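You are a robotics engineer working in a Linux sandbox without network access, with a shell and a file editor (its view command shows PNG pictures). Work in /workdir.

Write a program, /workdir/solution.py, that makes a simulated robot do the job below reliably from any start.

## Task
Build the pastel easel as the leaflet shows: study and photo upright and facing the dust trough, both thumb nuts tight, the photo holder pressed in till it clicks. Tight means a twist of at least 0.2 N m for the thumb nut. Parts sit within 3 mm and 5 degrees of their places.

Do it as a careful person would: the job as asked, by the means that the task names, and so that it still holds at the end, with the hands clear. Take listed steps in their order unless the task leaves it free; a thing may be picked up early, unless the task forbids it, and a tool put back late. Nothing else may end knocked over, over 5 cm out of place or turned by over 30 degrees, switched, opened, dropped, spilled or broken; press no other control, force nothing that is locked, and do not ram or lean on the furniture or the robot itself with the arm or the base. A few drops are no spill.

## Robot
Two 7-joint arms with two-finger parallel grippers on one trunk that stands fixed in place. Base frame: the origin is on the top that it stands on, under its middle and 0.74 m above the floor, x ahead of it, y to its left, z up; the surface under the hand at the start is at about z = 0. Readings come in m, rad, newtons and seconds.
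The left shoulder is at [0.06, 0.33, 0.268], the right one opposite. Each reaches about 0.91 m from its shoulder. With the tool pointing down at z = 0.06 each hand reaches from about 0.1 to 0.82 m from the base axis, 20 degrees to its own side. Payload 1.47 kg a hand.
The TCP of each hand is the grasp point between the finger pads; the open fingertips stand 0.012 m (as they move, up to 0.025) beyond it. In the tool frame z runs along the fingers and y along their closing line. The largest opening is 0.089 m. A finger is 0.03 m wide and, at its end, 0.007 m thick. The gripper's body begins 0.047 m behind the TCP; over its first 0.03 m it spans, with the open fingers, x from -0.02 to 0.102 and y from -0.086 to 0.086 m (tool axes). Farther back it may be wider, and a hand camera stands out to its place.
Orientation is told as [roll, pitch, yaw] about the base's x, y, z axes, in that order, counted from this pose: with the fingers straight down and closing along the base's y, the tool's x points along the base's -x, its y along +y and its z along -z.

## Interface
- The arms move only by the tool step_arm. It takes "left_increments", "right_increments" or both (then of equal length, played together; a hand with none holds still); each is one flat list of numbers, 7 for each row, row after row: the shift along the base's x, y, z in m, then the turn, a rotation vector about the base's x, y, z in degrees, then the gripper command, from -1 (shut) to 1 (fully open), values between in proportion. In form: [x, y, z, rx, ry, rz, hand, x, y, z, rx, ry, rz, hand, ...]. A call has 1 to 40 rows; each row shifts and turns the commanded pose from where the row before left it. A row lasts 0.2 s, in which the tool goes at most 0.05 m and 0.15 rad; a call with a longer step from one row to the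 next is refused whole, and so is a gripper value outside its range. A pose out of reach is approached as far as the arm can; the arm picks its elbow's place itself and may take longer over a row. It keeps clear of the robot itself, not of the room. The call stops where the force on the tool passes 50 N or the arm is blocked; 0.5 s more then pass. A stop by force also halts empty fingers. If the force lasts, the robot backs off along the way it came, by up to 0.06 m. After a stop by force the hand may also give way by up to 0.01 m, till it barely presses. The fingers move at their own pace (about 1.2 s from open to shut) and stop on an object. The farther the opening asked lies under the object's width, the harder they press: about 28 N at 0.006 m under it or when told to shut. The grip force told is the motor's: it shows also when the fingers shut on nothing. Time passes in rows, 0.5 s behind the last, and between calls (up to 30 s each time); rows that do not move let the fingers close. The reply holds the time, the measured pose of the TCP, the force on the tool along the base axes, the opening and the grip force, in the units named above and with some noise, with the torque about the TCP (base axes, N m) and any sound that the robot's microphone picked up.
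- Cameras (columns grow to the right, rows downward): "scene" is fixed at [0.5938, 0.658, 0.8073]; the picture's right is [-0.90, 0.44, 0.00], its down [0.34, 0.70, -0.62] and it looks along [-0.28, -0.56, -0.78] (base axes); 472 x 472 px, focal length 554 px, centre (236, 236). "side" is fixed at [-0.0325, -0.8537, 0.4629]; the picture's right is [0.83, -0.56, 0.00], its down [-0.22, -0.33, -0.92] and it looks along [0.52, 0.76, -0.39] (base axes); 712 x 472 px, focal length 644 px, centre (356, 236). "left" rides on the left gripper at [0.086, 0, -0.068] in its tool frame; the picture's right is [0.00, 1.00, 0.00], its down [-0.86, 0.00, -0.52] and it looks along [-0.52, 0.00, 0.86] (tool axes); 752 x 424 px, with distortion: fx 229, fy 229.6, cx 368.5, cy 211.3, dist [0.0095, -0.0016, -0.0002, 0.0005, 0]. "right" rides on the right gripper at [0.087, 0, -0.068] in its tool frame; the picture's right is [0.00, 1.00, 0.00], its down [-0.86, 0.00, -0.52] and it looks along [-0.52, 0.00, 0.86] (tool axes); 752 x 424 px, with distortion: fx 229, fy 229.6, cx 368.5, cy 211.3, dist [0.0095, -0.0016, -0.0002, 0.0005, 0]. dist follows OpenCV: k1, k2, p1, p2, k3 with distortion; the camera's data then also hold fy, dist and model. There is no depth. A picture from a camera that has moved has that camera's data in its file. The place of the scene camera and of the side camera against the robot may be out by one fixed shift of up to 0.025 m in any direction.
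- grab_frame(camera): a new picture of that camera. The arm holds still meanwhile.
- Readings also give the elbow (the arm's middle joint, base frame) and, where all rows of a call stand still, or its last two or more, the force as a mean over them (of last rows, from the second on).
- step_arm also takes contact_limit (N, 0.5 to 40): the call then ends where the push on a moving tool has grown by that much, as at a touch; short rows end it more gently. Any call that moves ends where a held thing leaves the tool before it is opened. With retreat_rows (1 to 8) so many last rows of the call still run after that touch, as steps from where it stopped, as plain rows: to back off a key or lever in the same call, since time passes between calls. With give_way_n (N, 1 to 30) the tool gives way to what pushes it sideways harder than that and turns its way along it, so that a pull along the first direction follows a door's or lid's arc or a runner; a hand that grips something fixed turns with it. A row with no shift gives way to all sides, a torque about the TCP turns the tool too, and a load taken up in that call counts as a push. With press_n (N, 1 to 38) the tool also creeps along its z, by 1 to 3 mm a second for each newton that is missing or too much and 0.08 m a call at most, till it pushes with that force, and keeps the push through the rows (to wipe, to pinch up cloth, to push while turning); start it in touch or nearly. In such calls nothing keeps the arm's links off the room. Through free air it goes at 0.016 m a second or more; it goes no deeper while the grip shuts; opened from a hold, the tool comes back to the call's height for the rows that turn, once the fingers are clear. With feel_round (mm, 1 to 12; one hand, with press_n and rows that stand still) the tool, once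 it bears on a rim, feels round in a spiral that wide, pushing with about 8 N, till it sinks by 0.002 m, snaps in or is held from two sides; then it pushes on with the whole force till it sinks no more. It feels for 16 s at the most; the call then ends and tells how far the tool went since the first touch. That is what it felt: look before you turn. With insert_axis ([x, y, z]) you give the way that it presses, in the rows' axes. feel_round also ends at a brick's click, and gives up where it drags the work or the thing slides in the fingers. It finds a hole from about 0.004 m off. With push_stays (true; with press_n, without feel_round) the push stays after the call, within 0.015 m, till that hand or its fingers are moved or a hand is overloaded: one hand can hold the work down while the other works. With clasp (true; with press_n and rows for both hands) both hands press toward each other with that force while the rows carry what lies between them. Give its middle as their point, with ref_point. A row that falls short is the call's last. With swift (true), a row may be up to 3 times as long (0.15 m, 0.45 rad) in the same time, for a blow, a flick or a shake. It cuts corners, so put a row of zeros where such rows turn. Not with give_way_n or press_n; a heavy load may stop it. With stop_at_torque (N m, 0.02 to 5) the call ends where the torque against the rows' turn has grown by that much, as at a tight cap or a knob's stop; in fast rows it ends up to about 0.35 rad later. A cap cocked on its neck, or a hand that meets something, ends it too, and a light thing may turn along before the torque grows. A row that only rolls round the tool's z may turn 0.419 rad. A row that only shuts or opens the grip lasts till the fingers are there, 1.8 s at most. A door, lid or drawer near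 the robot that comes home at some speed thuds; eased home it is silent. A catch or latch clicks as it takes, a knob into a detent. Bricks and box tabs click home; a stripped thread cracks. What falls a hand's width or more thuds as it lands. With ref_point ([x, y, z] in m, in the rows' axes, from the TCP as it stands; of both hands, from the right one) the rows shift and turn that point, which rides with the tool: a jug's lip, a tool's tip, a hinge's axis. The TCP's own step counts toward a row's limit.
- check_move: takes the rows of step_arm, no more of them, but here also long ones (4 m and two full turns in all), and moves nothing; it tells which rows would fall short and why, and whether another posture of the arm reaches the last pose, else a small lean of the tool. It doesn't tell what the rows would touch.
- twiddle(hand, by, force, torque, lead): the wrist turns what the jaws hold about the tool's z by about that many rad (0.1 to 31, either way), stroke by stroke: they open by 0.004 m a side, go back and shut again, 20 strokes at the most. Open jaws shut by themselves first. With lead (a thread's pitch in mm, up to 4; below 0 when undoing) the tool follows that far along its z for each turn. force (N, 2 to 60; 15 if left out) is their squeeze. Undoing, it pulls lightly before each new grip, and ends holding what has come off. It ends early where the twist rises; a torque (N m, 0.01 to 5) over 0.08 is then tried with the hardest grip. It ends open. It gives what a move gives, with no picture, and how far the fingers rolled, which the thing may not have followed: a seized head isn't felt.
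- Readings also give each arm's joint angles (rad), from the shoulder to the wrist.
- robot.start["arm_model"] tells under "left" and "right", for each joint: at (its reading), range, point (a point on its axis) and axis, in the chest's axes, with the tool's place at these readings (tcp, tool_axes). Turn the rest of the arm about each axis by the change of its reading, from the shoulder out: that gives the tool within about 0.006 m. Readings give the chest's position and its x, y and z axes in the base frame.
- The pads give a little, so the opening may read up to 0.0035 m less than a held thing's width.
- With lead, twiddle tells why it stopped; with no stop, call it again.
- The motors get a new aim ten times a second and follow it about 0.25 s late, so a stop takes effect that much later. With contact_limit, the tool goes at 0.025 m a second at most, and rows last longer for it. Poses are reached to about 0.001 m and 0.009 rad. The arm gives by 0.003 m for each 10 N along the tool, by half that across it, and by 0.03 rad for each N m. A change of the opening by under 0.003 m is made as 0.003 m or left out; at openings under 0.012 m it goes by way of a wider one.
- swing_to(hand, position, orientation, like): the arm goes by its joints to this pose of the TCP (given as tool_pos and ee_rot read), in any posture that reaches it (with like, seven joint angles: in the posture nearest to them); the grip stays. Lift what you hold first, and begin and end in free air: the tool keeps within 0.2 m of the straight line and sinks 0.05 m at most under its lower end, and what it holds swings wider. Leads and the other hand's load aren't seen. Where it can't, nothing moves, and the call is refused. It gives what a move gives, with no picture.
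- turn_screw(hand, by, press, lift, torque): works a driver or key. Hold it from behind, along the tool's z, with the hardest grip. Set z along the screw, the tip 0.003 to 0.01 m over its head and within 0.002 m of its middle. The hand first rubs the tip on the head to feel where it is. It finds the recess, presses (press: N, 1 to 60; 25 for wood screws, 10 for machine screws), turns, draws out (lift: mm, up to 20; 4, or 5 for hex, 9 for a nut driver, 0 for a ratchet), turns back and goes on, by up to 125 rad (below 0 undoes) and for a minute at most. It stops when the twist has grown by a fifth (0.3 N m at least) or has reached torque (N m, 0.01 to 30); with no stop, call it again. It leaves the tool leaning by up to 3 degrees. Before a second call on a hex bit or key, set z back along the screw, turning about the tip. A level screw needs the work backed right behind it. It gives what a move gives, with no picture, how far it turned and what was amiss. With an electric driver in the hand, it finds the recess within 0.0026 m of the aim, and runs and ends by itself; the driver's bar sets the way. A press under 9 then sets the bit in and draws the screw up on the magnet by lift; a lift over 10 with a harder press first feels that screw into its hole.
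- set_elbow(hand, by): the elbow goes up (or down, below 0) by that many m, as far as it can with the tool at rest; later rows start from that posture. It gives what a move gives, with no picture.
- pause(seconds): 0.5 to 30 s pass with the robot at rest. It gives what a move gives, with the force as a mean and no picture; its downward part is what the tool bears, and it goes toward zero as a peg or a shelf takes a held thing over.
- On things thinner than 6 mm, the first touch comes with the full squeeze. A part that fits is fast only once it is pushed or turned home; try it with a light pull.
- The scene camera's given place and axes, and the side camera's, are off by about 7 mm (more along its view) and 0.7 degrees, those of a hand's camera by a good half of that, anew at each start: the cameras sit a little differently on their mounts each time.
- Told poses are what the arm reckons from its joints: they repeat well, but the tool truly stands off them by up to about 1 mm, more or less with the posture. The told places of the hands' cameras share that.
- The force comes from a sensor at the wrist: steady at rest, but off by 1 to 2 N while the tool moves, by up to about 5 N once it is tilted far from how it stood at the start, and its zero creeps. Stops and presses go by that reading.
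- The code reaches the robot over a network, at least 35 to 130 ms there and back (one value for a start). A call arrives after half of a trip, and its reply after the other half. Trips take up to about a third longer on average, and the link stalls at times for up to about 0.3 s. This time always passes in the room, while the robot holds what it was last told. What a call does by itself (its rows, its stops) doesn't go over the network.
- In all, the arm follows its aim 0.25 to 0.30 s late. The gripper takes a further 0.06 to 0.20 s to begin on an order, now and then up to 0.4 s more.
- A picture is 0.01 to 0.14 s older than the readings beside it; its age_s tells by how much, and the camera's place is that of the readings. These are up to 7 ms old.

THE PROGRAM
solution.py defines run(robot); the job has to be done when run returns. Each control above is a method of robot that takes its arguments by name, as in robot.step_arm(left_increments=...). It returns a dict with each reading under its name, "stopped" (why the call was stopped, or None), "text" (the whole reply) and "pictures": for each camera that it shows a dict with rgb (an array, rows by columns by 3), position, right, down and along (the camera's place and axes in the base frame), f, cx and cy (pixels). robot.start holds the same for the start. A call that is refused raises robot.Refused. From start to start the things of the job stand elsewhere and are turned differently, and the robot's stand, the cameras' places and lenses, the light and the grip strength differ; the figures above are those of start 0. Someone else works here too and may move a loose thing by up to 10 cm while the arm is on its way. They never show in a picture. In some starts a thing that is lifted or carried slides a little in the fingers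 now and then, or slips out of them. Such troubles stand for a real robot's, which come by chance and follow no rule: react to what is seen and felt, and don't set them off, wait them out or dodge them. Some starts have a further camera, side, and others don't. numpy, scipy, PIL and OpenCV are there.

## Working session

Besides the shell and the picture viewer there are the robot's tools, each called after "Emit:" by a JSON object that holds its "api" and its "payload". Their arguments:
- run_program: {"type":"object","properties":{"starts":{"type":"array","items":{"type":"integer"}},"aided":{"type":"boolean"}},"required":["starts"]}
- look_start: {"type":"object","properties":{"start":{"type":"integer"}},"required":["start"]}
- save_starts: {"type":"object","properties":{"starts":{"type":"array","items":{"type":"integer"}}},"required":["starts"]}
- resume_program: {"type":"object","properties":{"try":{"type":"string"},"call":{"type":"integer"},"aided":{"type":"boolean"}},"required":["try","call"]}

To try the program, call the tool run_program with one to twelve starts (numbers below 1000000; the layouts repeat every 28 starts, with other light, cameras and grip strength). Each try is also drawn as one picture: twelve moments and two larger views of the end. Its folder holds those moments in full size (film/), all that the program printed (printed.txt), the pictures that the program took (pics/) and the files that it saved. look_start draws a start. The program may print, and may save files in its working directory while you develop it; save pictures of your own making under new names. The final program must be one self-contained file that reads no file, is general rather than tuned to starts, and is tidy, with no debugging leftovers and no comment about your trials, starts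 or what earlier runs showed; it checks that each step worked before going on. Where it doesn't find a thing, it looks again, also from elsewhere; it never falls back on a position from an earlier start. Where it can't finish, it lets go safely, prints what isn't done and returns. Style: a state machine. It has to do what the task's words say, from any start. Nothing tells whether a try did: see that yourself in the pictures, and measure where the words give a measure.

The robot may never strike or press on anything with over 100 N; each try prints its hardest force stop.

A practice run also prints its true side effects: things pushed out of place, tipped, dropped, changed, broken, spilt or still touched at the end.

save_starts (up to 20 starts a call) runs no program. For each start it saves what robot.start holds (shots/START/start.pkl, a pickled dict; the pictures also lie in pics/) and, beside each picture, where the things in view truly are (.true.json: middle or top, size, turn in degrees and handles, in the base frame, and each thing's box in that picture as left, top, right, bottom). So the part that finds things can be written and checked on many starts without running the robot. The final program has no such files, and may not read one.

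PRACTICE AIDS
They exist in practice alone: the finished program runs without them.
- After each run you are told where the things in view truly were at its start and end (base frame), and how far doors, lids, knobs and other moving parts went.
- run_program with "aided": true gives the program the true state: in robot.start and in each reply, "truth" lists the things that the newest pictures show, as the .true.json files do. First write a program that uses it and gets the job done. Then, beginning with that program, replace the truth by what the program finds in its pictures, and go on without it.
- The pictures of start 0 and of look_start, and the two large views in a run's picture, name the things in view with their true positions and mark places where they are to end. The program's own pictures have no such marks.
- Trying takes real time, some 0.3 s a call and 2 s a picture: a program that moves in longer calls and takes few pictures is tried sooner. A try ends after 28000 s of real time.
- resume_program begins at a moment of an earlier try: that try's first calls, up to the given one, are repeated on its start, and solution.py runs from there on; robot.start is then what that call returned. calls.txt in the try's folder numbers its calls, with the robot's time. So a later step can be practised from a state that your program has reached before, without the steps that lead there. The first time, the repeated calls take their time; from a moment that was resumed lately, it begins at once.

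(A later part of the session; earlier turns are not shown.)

```bash
cd /workdir && wc -l src/*.py dev.py dv.py vis.py
```

```text
  221 src/a_geom.py
   67 src/b_parts.py
  228 src/c_fit.py
  222 src/e_arm.py
  120 src/f_scene.py
  147 src/g_steps.py
  505 src/h_job.py
  116 dev.py
   65 dv.py
   25 vis.py
 1716 total
```

```bash
cd /workdir && cat src/h_job.py
```

```text
# ---------------------------------------------------------------- the job

AWKWARD = 5.5
MOST_SETBACKS = 8
GIVE = 0.3 * MM
FEELS = [[(0.0, 0.0)] + [(r * math.sin(a), r * math.cos(a)) for a in (np.arange(6) + start) * math.pi / 3]
         for r, start in ((1.3, 0), (2.4, 0.5), (2.8, 0))]
SURVEY = ((0.0, 90), (0.17, 90), (0.36, 90), (0.47, 250), (0.28, 250), (0.1, 240))


def raised(where, height):
    return shift(z=height) @ where


def straight(a, b, step=0.025):
    count = 1 + int(apart(a, b)[0] / step)
    return [between(a, b, k / count) for k in range(count + 1)]


def way_in(step, grip, seat):
    """The tool's poses from free air down into a seat."""
    place = seat @ grip.slant @ grip.tool
    hover = raised(place, step.depth * MM + HOVER)
    return straight(hover @ shift(z=-grip.back), hover)[:-1] + straight(hover, place)


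@dataclasses.dataclass
class Plan:
    arm: Arm
    grip: Grip
    seat: int
    cost: float = math.inf

    @property
    def key(self):
        return self.arm.side, id(self.grip), self.seat


class Job:
    """The state machine: each state is a method that returns the next state, or raises a setback."""

    def __init__(self, robot):
        self.rig = Rig(robot)
        self.scene = Scene(self.rig)
        self.where = self.scene.where
        self.steps, self.built = list(STEPS), []
        self.active = self.choice = None
        self.banned, self.setbacks, self.squarings = set(), 0, 0

    def run(self, state=State.SURVEY):
        while state is not State.END:
            self.enter(state)
            try:
                state = getattr(self, state.name.lower())()
            except (Setback, self.rig.robot.Refused) as setback:
                self.note('SETBACK', state.name, setback)
                self.setbacks += 1
                if isinstance(setback, NoWay) and self.choice:
                    self.banned.add(self.choice.key)
                state = {State.FINISH: State.END}.get(state, State.RECOVER if self.setbacks <= MOST_SETBACKS else State.FINISH)

    @property
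    def step(self):
        return self.steps[0]

    @property
    def arm(self):
        return self.choice.arm

    @property
    def seat(self):
        return self.step.seats(self.where)[self.choice.seat]

    # ---- getting about

    def travel(self, arm, *goals):
        """Takes a hand over everything to the handiest of some poses, if need be by way of an easy posture.
        The other arm is parked first."""
        if self.active not in (None, arm):
            self.park(self.active)
        self.active = arm
        if not self.reach(arm, goals):
            self.note('UNWIND')
            self.reach(arm, [hand_pose((0.36, 0.33 * arm.sign, 0.34), arm.sign * yaw * DEG) for yaw in (180, 120, 240)])
            arm.raise_elbow()
            if not self.reach(arm, goals):
                raise NoWay('there is no way to the pose')

    def reach(self, arm, goals):
        skyline = self.scene.skyline()
        searches = [routes(arm, arm.aim, arm.joints, goal, skyline, arm.load) for goal in goals]
        for batch in itertools.zip_longest(*searches):
            for way, _ in sorted(filter(None, batch), key=lambda r: len(r[0]) + 5 * arm.chain.cramp(r[1])):
                if arm.can_follow(way):
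                    arm.go(*way, still=2)
                    return True
        return False

    def send_either(self, goals):
        """Takes the hand at work to one of some poses or, if it can't get there, the other hand."""
        arm = self.active or self.rig.left
        try:
            self.travel(arm, *goals)
        except NoWay:
            self.travel(self.rig.other(arm), *goals)
        return self.active

    def park(self, arm):
        self.travel(arm, *(hand_pose((0.3, 0.74 * arm.sign, 0.36), arm.sign * yaw * DEG) for yaw in (200, 290)))
        arm.raise_elbow()
        self.active = None

    def aloft(self, tool):
        """A pose of the open hand, raised as far as it takes to stand over everything."""
        return raised(tool, max(0, clear_heights([tool], self.scene.skyline())[0] - tool[2, 3]))

    def lower(self, line, height, pace, limit):
        """Lowers the tool to a height over a pose, or till it touches; returns the height reached."""
        stopped = self.active.move(raised(line, height), pace=pace, contact_limit=limit, still=0)
        self.miss('touch' if stopped else 'free')
        return self.active.pose[2, 3] - line[2, 3]

    # ---- planning

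    def plan(self):
        """Chooses how to take the next part; one that lies badly is first set down where there is room."""
        self.choice = None
        if self.active:
            self.active.raise_elbow()
        choice = self.best_plan(self.step, self.where[self.step.part])
        if choice.cost > AWKWARD and self.step.depth and (self.step.push_fit or choice.cost == math.inf):
            aside = self.step_aside()
            detour = self.best_plan(aside, self.where[aside.part])
            if detour.cost + 3 < choice.cost:
                self.steps.insert(0, aside)
                choice = detour
        if choice.cost == math.inf:
            self.banned.clear()
            raise Setback(f'there is no way to hold the {self.step.part}')
        self.note('plan', self.step.part, round(choice.cost, 2), choice.arm.side, [g is choice.grip for g in self.step.grips].index(True), choice.seat)
        self.choice = choice
        return State.APPROACH

    def best_plan(self, step, where, good=0.0):
        """The hand, the grip and the seat with the most room round them, for a part that lies at where."""
        scene, name = self.scene, step.part
        twins = [w for other, w in self.where.items() if other != name and SHAPES[other] is SHAPES[name]]
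        seats = [(k, seat) for k, seat in enumerate(step.seats(self.where))
                 if all(apart(seat, twin)[0] > 0.02 for twin in twins)]
        options, known = [], {}
        for grip in step.grips:
            hand, pick = hand_shape(round(grip.opening / MM)), where @ grip.tool
            cost = grip.cost + scene.crowding(hand, straight(raised(pick, 0.2), pick), [name]) if pick[2, 2] < -0.4 else math.inf
            for k, seat in seats if cost < math.inf else ():
                way = way_in(step, grip, seat)
                key = (np.round(way[-1], 3) + 0.0).tobytes()
                if key not in known:
                    known[key] = scene.crowding(hand, way, [name])
                options += [(cost + known[key] + 20 * max(0, 0.02 - arm.sign * pick[1, 3]), Plan(arm, grip, k), way)
                            for arm in self.rig.arms]
        best, skyline, fetches = Plan(None, None, 0), scene.skyline(), {}
        for cost, option, way in sorted(options, key=lambda option: option[0]):
            if cost < best.cost - 0.3 and best.cost > good and option.key not in self.banned:
                arm, pick = option.arm, where @ option.grip.tool
                if option.key[:2] not in fetches:
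                    fetches[option.key[:2]] = next(routes(arm, arm.aim, arm.joints, pick, skyline), None)
                option.cost = cost + self.strain(arm, fetches[option.key[:2]], way, skyline, Load(name, inv(option.grip.tool)))
                best = min(best, option, key=lambda plan: plan.cost)
        return best

    def strain(self, arm, fetch, way, skyline, load):
        """A cost for the postures of an arm that fetches a part and takes it along a way in."""
        carry = fetch and next(routes(arm, fetch[0][-1], fetch[1], way[0], skyline, load), None)
        enter = carry and arm.chain.follow(carry[1], way)
        if not enter:
            return math.inf
        return (len(fetch[0]) + len(carry[0])) / 200 + sum(
            arm.chain.cramp(joints) + self.scene.forearm_crowding(arm.chain.forearm(joints))
            for joints in (fetch[1], carry[1], enter[-1]))

    def step_aside(self):
        """A step that sets the next part down on a free patch of the table, lying so that it is easy to take."""
        where, shape = self.where[self.step.part], SHAPES[self.step.part]
        middle = apply(where, shape.middle)
        lying = shift(-middle[0], -middle[1], -apply(where, shape.coarse)[:, 2].min()) @ where
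        spots = []
        for x, y in itertools.islice(self.scene.free_patches(shape.radius, middle), 3):
            turned = (shift(x, y) @ turn(Z, yaw * DEG) @ lying for yaw in (0, 180, 90, 270, 45, 225, 135, 315))
            spots += itertools.islice((spot for spot in turned if self.best_plan(self.step, spot, 3).cost < 3), 2)
        return Step(self.step.part, lambda _: spots, table_grips(shape, where), 0, State.SET_DOWN)

    def feasible(self, pick):
        """Asks the robot whether it can take the part and bring it to its seat."""
        arm, grip = self.arm, self.choice.grip
        way, down = way_in(self.step, grip, self.seat), arm.chain.follow(arm.joints, [pick])
        carries = routes(arm, pick, down[0], way[0], self.scene.skyline(), Load(self.step.part, inv(grip.tool))) if down else ()
        return any(arm.can_follow([pick] + carry + way) for carry, _ in carries)

    # ---- looking

    def sweep(self):
        """Pictures of the whole table, from both hands."""
        views = []
        for arm in self.rig.arms:
            arm.grip = 1.0
            arm.go(raised(arm.aim, max(0, 0.33 - arm.aim[2, 3])), still=0)
        self.active = self.active or self.rig.right
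        for arm in self.rig.arms:
            for y, yaw in SURVEY:
                with contextlib.suppress(NoWay):
                    self.travel(arm, self.aloft(hand_pose((0.33, arm.sign * y, 0.33), arm.sign * yaw * DEG)))
                    views.append(arm.look())
        self.show('survey', [], views)
        return views

    def calibrate(self, arm):
        """Finds how the hand's camera sits, from three looks at the base."""
        base, views = self.where['base'], []
        for angle in (60, 180, 300):
            self.travel(arm, hand_pose((*base[:2, 3], 0.235), arm.chain.polar(base)[0] + arm.sign * angle * DEG))
            views.append(arm.look())
        body = loose(BASE, base, (8, 8, 0.3, 0.05, 0.05, 2))
        fit([body], views, self.scene.bodies(['base']), (14, 14, 12, 10, 8, 6, 5, 4, 3, 2, 2, 2), calibrate=True)
        self.show('cal', [body], views)
        self.where['base'] = body.pose

    def refine(self, bodies, views, others=(), reaches=(5, 4, 3, 3, 2, 2)):
        """Fits named bodies to pictures, and believes the result."""
        fit(list(bodies.values()), views, self.scene.bodies(bodies) + list(others), reaches)
        self.show(' '.join(bodies), list(bodies.values()), views)
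        self.where.update((name, body.pose) for name, body in bodies.items())
        return bodies

    def easel(self, play):
        """The base and the parts on it as bodies that move as one, each with so much of its play."""
        whole = Freedom((2, 2, 1, 0.15, 0.15, 1), self.where['base'])
        bodies = {'base': Body(BASE, self.where['base'], whole)}
        for name in self.built:
            where = self.where[name]
            spread = (0.4, 0.4, 0.2, 0.6, 0.6, 2) if name in POSTS else (1, 1, 0.5, 0.5, 0.5, 0.7)
            bodies[name] = Body(SHAPES[name], where, Freedom(np.array(spread) * play, where), whole)
        return bodies

    def slide(self, views):
        """How the part has slid down and turned between the fingers, if the pictures show clearly that it has.
        After setbacks it is believed more readily and less readily in turn."""
        load, down = self.arm.load, -views[-1].tool[2, :3]
        shape, tip = SHAPES[load.name], fingertip(load.width)
        pads = shift(z=tip / 2) @ turn(Y, math.atan2(down[0], down[2]))
        deep = min(45, (tip - apply(load.taken, shape.coarse)[:, 2].min()) / MM)
        amounts, moves = slides(pads, np.arange(-2.4, 2.5, 0.8), np.arange(-1.6, deep, 0.8), np.arange(-20, 20.1, 0.5))
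        scores = np.mean([scan(Body(shape, load.taken, held=True), view, moves @ load.taken) for view in views], 0)
        scores -= 0.004 * amounts[:, 0] ** 2 + 0.002 * np.abs(amounts[:, 2])
        gain = scores.max() - scores[(np.abs(amounts[:, 1:]) < (1.7, 1.1)).all(1)].max()
        margin = 0.08 * (1 + self.squarings) if self.step.flat else (0.06, 0.0, 0.2)[self.setbacks % 3]
        self.note('   slide', amounts[scores.argmax()], f'gain {gain:.2f} of {scores.max():.2f}', 'SLID' * int(gain > margin))
        return moves[scores.argmax()] if gain > margin else None

    def held(self, view, slide=None):
        """The part in the hand, fitted to a picture."""
        load = self.arm.load
        spread, slide = ((0.8, 0.3, 0.4, 0.2, 0.25, 0.2), np.eye(4)) if slide is None else ((1, 0.3, 2, 0.2, 1, 0.2), slide)
        part = Body(SHAPES[load.name], slide @ load.taken, Freedom(spread, shift(z=fingertip(load.width) / 2)), held=True)
        fit([part], [view], reaches=(3, 3, 2, 2))
        self.show(load.name, [part], [view])
        return part

    # ---- taking a part

    def approach(self):
        """Looks at the part from two sides, the second time from right over the grip."""
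        arm, name = self.arm, self.step.part
        shape, pick = SHAPES[name], self.where[name] @ self.choice.grip.tool
        out = (apply(self.where[name], shape.middle) - arm.chain.shoulder)[:2]
        x, y = arm.chain.shoulder[:2] + unit(out) * max(norm(out), 0.22)
        yaw = arm.chain.polar(pick)[3]
        arm.grip = 1.0
        self.travel(arm, *(self.aloft(hand_pose((x, y, pick[2, 3] + 0.09), yaw + s * 90 * DEG)) for s in (-1, 1)))
        views = [arm.look()]
        self.travel(arm, self.aloft(raised(pick, 0.05)))
        views.append(arm.look())
        body = loose(shape, self.where[name], (3, 3, 0.5, 1.5, 1.5, 3))
        self.refine({name: body}, views, reaches=(7, 5, 4, 3, 2, 2))
        return State.GRASP if body.support > 0.3 else State.SEARCH

    def grasp(self):
        arm, grip, name = self.arm, self.choice.grip, self.step.part
        pick = self.where[name] @ grip.tool
        if not self.feasible(pick):
            self.note('BANNED')
            self.banned.add(self.choice.key)
            return State.PLAN
        arm.set_gap(grip.opening)
        arm.go(raised(pick, arm.aim[2, 3] - pick[2, 3]), still=0)
        arm.go(pick, pace=0.005, contact_limit=6)
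        self.clamp()
        arm.go(raised(arm.aim, 0.03), pace=0.005, contact_limit=12)
        return State.AIM if self.step.depth else State.SET_DOWN

    def clamp(self):
        """Shuts the fingers on the part, which turns it square to them."""
        arm, grip, name = self.arm, self.choice.grip, self.step.part
        arm.set_gap(0)
        self.note('shut', arm.gap, arm.force, arm.read('grip_force'))
        if not max(grip.width - 3.5 * MM, 0.4 * grip.width) < arm.gap < grip.width + 2 * MM:
            raise Setback(f'the {name} is not between the fingers')
        seen, ideal = inv(arm.pose) @ self.where.pop(name), inv(grip.tool)
        middle = apply(inv(seen), Z * fingertip(grip.width) / 2)
        slip = apply(seen, middle) - apply(ideal, middle)
        taken = shift(slip[0], 0, slip[2]) @ ideal
        arm.load = Load(name, taken, arm.gap, taken)

    def let_go(self, where):
        self.arm.set_gap(self.choice.grip.opening)
        self.arm.load = None
        self.where[self.step.part] = where

    def set_down(self):
        """Puts the part on the table."""
        arm = self.arm
        line = self.seat @ inv(arm.load.where)
        self.travel(arm, raised(line, HOVER))
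        self.lower(line, -5 * MM, 3 * MM, 3)
        self.let_go(self.seat)
        arm.go(raised(arm.aim, 0.06), pace=0.02, still=0)
        self.steps.pop(0)
        self.banned.clear()
        return State.PLAN

    def square(self):
        """Stands a part that has slid on the front of the base, and grips it anew as it stands there."""
        arm, grip, name = self.arm, self.choice.grip, self.step.part
        self.squarings += 1
        spot = pose(self.seat[:3, :3], (self.where['base'] @ at(0, FORK_Y, BASE_TOP))[:3, 3])
        self.travel(arm, raised(spot @ grip.tool, HOVER))
        self.lower(spot @ grip.tool, -2 * MM, 3 * MM, 5)
        for _ in range(2):
            self.let_go(spot)
            arm.go(spot @ grip.tool, pace=0.005, contact_limit=6)
            self.clamp()
            amounts, moves = slides(np.eye(4), np.arange(-25, 25, 0.3), 0, 0)
            taken, view = arm.load.taken, arm.look()
            best = (scan(Body(SHAPES[name], taken, held=True), view, moves @ taken) - 0.003 * np.abs(amounts[:, 0])).argmax()
            arm.load.where = arm.load.taken = moves[best] @ taken
            self.note('   squared', amounts[best])
            self.show(name, [Body(SHAPES[name], arm.load.taken, Freedom((1,) * 6), held=True)], [view])
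            spot = arm.pose @ arm.load.taken
            if abs(amounts[best, 0]) < 2:
                break
        arm.go(raised(arm.aim, 0.03), pace=0.005, contact_limit=12)
        return State.AIM

    # ---- putting it in

    def aim(self):
        """Brings the part over its seat, and measures the one against the other."""
        arm, step, grip = self.arm, self.step, self.choice.grip
        self.travel(arm, way_in(step, grip, self.seat)[0])
        views = []
        for height, options in ((HOVER, dict(pace=0.02)), (0.008, dict(pace=0.005, contact_limit=3))):
            arm.go(raised(self.seat @ grip.slant, step.depth * MM + height) @ inv(arm.load.where), still=2, **options)
            views.append(arm.look())
            slide = self.slide(views)
            if slide is not None and step.flat:
                return State.SQUARE
            part = self.held(views[-1], slide)
            arm.load.where = part.pose
            self.refine(self.easel(0.25), views[-1:], [part])
        return State.INSERT

    def feel_in(self):
        """Feels for the way into the seat; returns the tool's pose for the part seated along it, and the height over that."""
        arm, step, seat = self.arm, self.step, self.seat
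        depth, limit = step.depth * MM, step.push_fit or 2
        entered = depth - (3 * MM if step.push_fit else min(4.5 * MM, 0.6 * depth))
        for dx, dy in FEELS[self.setbacks % len(FEELS)]:
            line = seat @ at(dx, dy, 0) @ self.choice.grip.slant @ inv(arm.load.where)
            arm.go(raised(line, depth + 3 * MM), pace=0.01, still=2)
            free = arm.force
            self.miss(f'aim {dx:.1f} {dy:.1f}')
            height = self.lower(line, entered - 2 * MM - limit * GIVE, MM, limit)
            if height > entered:
                arm.go(raised(line, depth + 3 * MM), pace=0.005, still=0)
            if step.flat and self.slide([arm.look()]) is not None:
                break
            if height < entered:
                return line, height, free
        raise Setback(f'the {step.part} does not go in')

    def insert(self):
        """Lowers the part to its seat, yielding to what pushes it sideways."""
        arm = self.arm
        self.rig.clicked = False
        line, height, free = self.feel_in()
        if self.step.push_fit:
            arm.move(raised(line, height), still=0)
            return self.step.then
        jams = 0
        while jams < 5:
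            goal = max(height - 0.04, 8 * MM) if height > 10 * MM else -4 * MM
            height = self.lower(line, goal, *((4 * MM, 5) if goal > 0 else (MM, 3)))
            if height < (6.5 if jams > 1 else 2.5) * MM:
                return self.step.then
            if height > goal + 1.5 * MM:
                jams += 1
                push = unit((arm.force - free) * [1, 1, 0]) * 0.8 * MM
                height += 3 * MM
            else:
                arm.move(still=2)
                push = np.clip((arm.force - free) * [1, 1, 0] / 6.7, -1, 1) * MM
            self.note('    push', push / MM)
            line = shift(*push) @ line
            arm.go(raised(line, height), still=0)
        raise Setback(f'the {self.step.part} jams')

    def release(self):
        """Leaves the part in its seat."""
        seat = self.seat
        self.let_go(seat)
        self.built.append(self.step.part)
        self.arm.go(raised(self.arm.aim, 0.01), way_in(self.step, self.choice.grip, seat)[0], pace=0.02, still=0)
        return State.CHECK

    def settle(self):
        """Draws the slanting trough against the front of its recess, so that it falls in flat."""
        arm = self.arm
        arm.go(raised(arm.aim, 1.5 * MM))
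        arm.move(shift(*self.where['base'][:3, 1] * -5 * MM) @ arm.aim, pace=MM, contact_limit=2, still=0)
        self.miss('settled')
        return State.RELEASE

    def tighten(self):
        """Runs the nut down its stud till the twist reaches the torque."""
        arm, name = self.arm, self.step.part
        centre = apply(arm.pose @ arm.load.where, NUT.middle)
        self.let_go(raised(self.seat, -NUT_TRAVEL * MM))
        self.built.append(name)
        start = hand_pose(centre + Z * (fingertip(self.choice.grip.width) - 3.5 * MM), arm.chain.polar(arm.aim)[3])
        arm.go(start, pace=0.005)
        tight = False
        for _ in range(4):
            reply = self.rig.call('twiddle', hand=arm.side, by=31, force=15, torque=0.3, lead=1.0)
            arm.aim = arm.pose
            self.note('twiddle', [t for t in reply['text'].split('\n') if not t.startswith(('left_', 'right_', 'chest'))], arm.pose[:3, 3] - start[:3, 3])
            tight = 'torque asked for' in (reply['stopped'] or '')
            if tight or start[2, 3] - arm.pose[2, 3] > (NUT_TRAVEL + 2) * MM:
                break
        arm.grip = 2 * arm.gap / FULL_GAP - 1
        arm.go(raised(arm.aim, 0.04), pace=0.02, still=0)
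        self.note('TIGHT', tight)
        return State.CHECK

    def press(self):
        """Lets go of the holder, and pushes it home with the shut fingertips till it clicks."""
        self.release()
        top = self.where[self.step.part] @ shift(z=HOLDER.hi[2])
        arm = self.send_either([raised(top @ at(0, 0, 0, yaw) @ DOWN, fingertip(0) + 0.025) for yaw in (0, 180, 90, 270)])
        line = raised(arm.aim, -0.025)
        arm.set_gap(0)
        for limit in (20, 40, 40):
            self.lower(line, -5 * MM - limit * GIVE, MM, limit)
            arm.go(raised(line, 0.012), pace=0.005, still=0)
            if self.rig.clicked:
                break
        self.note('CLICKED', self.rig.clicked)
        return State.CHECK

    def check(self):
        """Looks at the easel from above, across its frame."""
        frame = self.where['base'] @ at(0, FRAME_Y, 320)
        for arm in self.rig.arms:
            arm.grip = 1.0
        arm = self.send_either([self.aloft(frame @ at(0, 0, 0, yaw) @ DOWN) for yaw in (90, 270)])
        body = self.refine(self.easel(1.0), [arm.look()])[self.step.part]
        rel = inv(self.seat) @ body.pose
        self.note('CHECK', self.step.part, round(body.support, 2), np.round(rel[:3, 3] / MM, 1), np.round(rotvec(rel) / DEG, 1))
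        self.steps.pop(0)
        self.banned, self.setbacks, self.squarings, self.choice = set(), 0, 0, None
        return State.PLAN if self.steps else State.FINISH

    # ---- setbacks, and the end

    def recover(self):
        """Gets clear of things, and takes the step up again: with the part if it is still held, else by looking for it."""
        arm = self.active
        if arm and arm.holds():
            arm.go(raised(arm.aim, max(0, way_in(self.step, self.choice.grip, self.seat)[0][2, 3] - arm.aim[2, 3])),
                   pace=0.005, contact_limit=15)
            return State.SQUARE if self.step.flat else State.AIM if self.step.depth else State.SET_DOWN
        if arm and arm.load:
            self.where[arm.load.name] = arm.pose @ arm.load.where
            arm.load = None
        if arm:
            arm.set_gap(max(arm.gap, self.choice.grip.opening if self.choice else FULL_GAP))
            arm.go(raised(arm.aim, 0.03), pace=0.005, still=0)
        if self.step.part in self.built:
            return State.CHECK
        return State.SEARCH

    def finish(self):
        if self.active:
            self.park(self.active)
        return State.END
```

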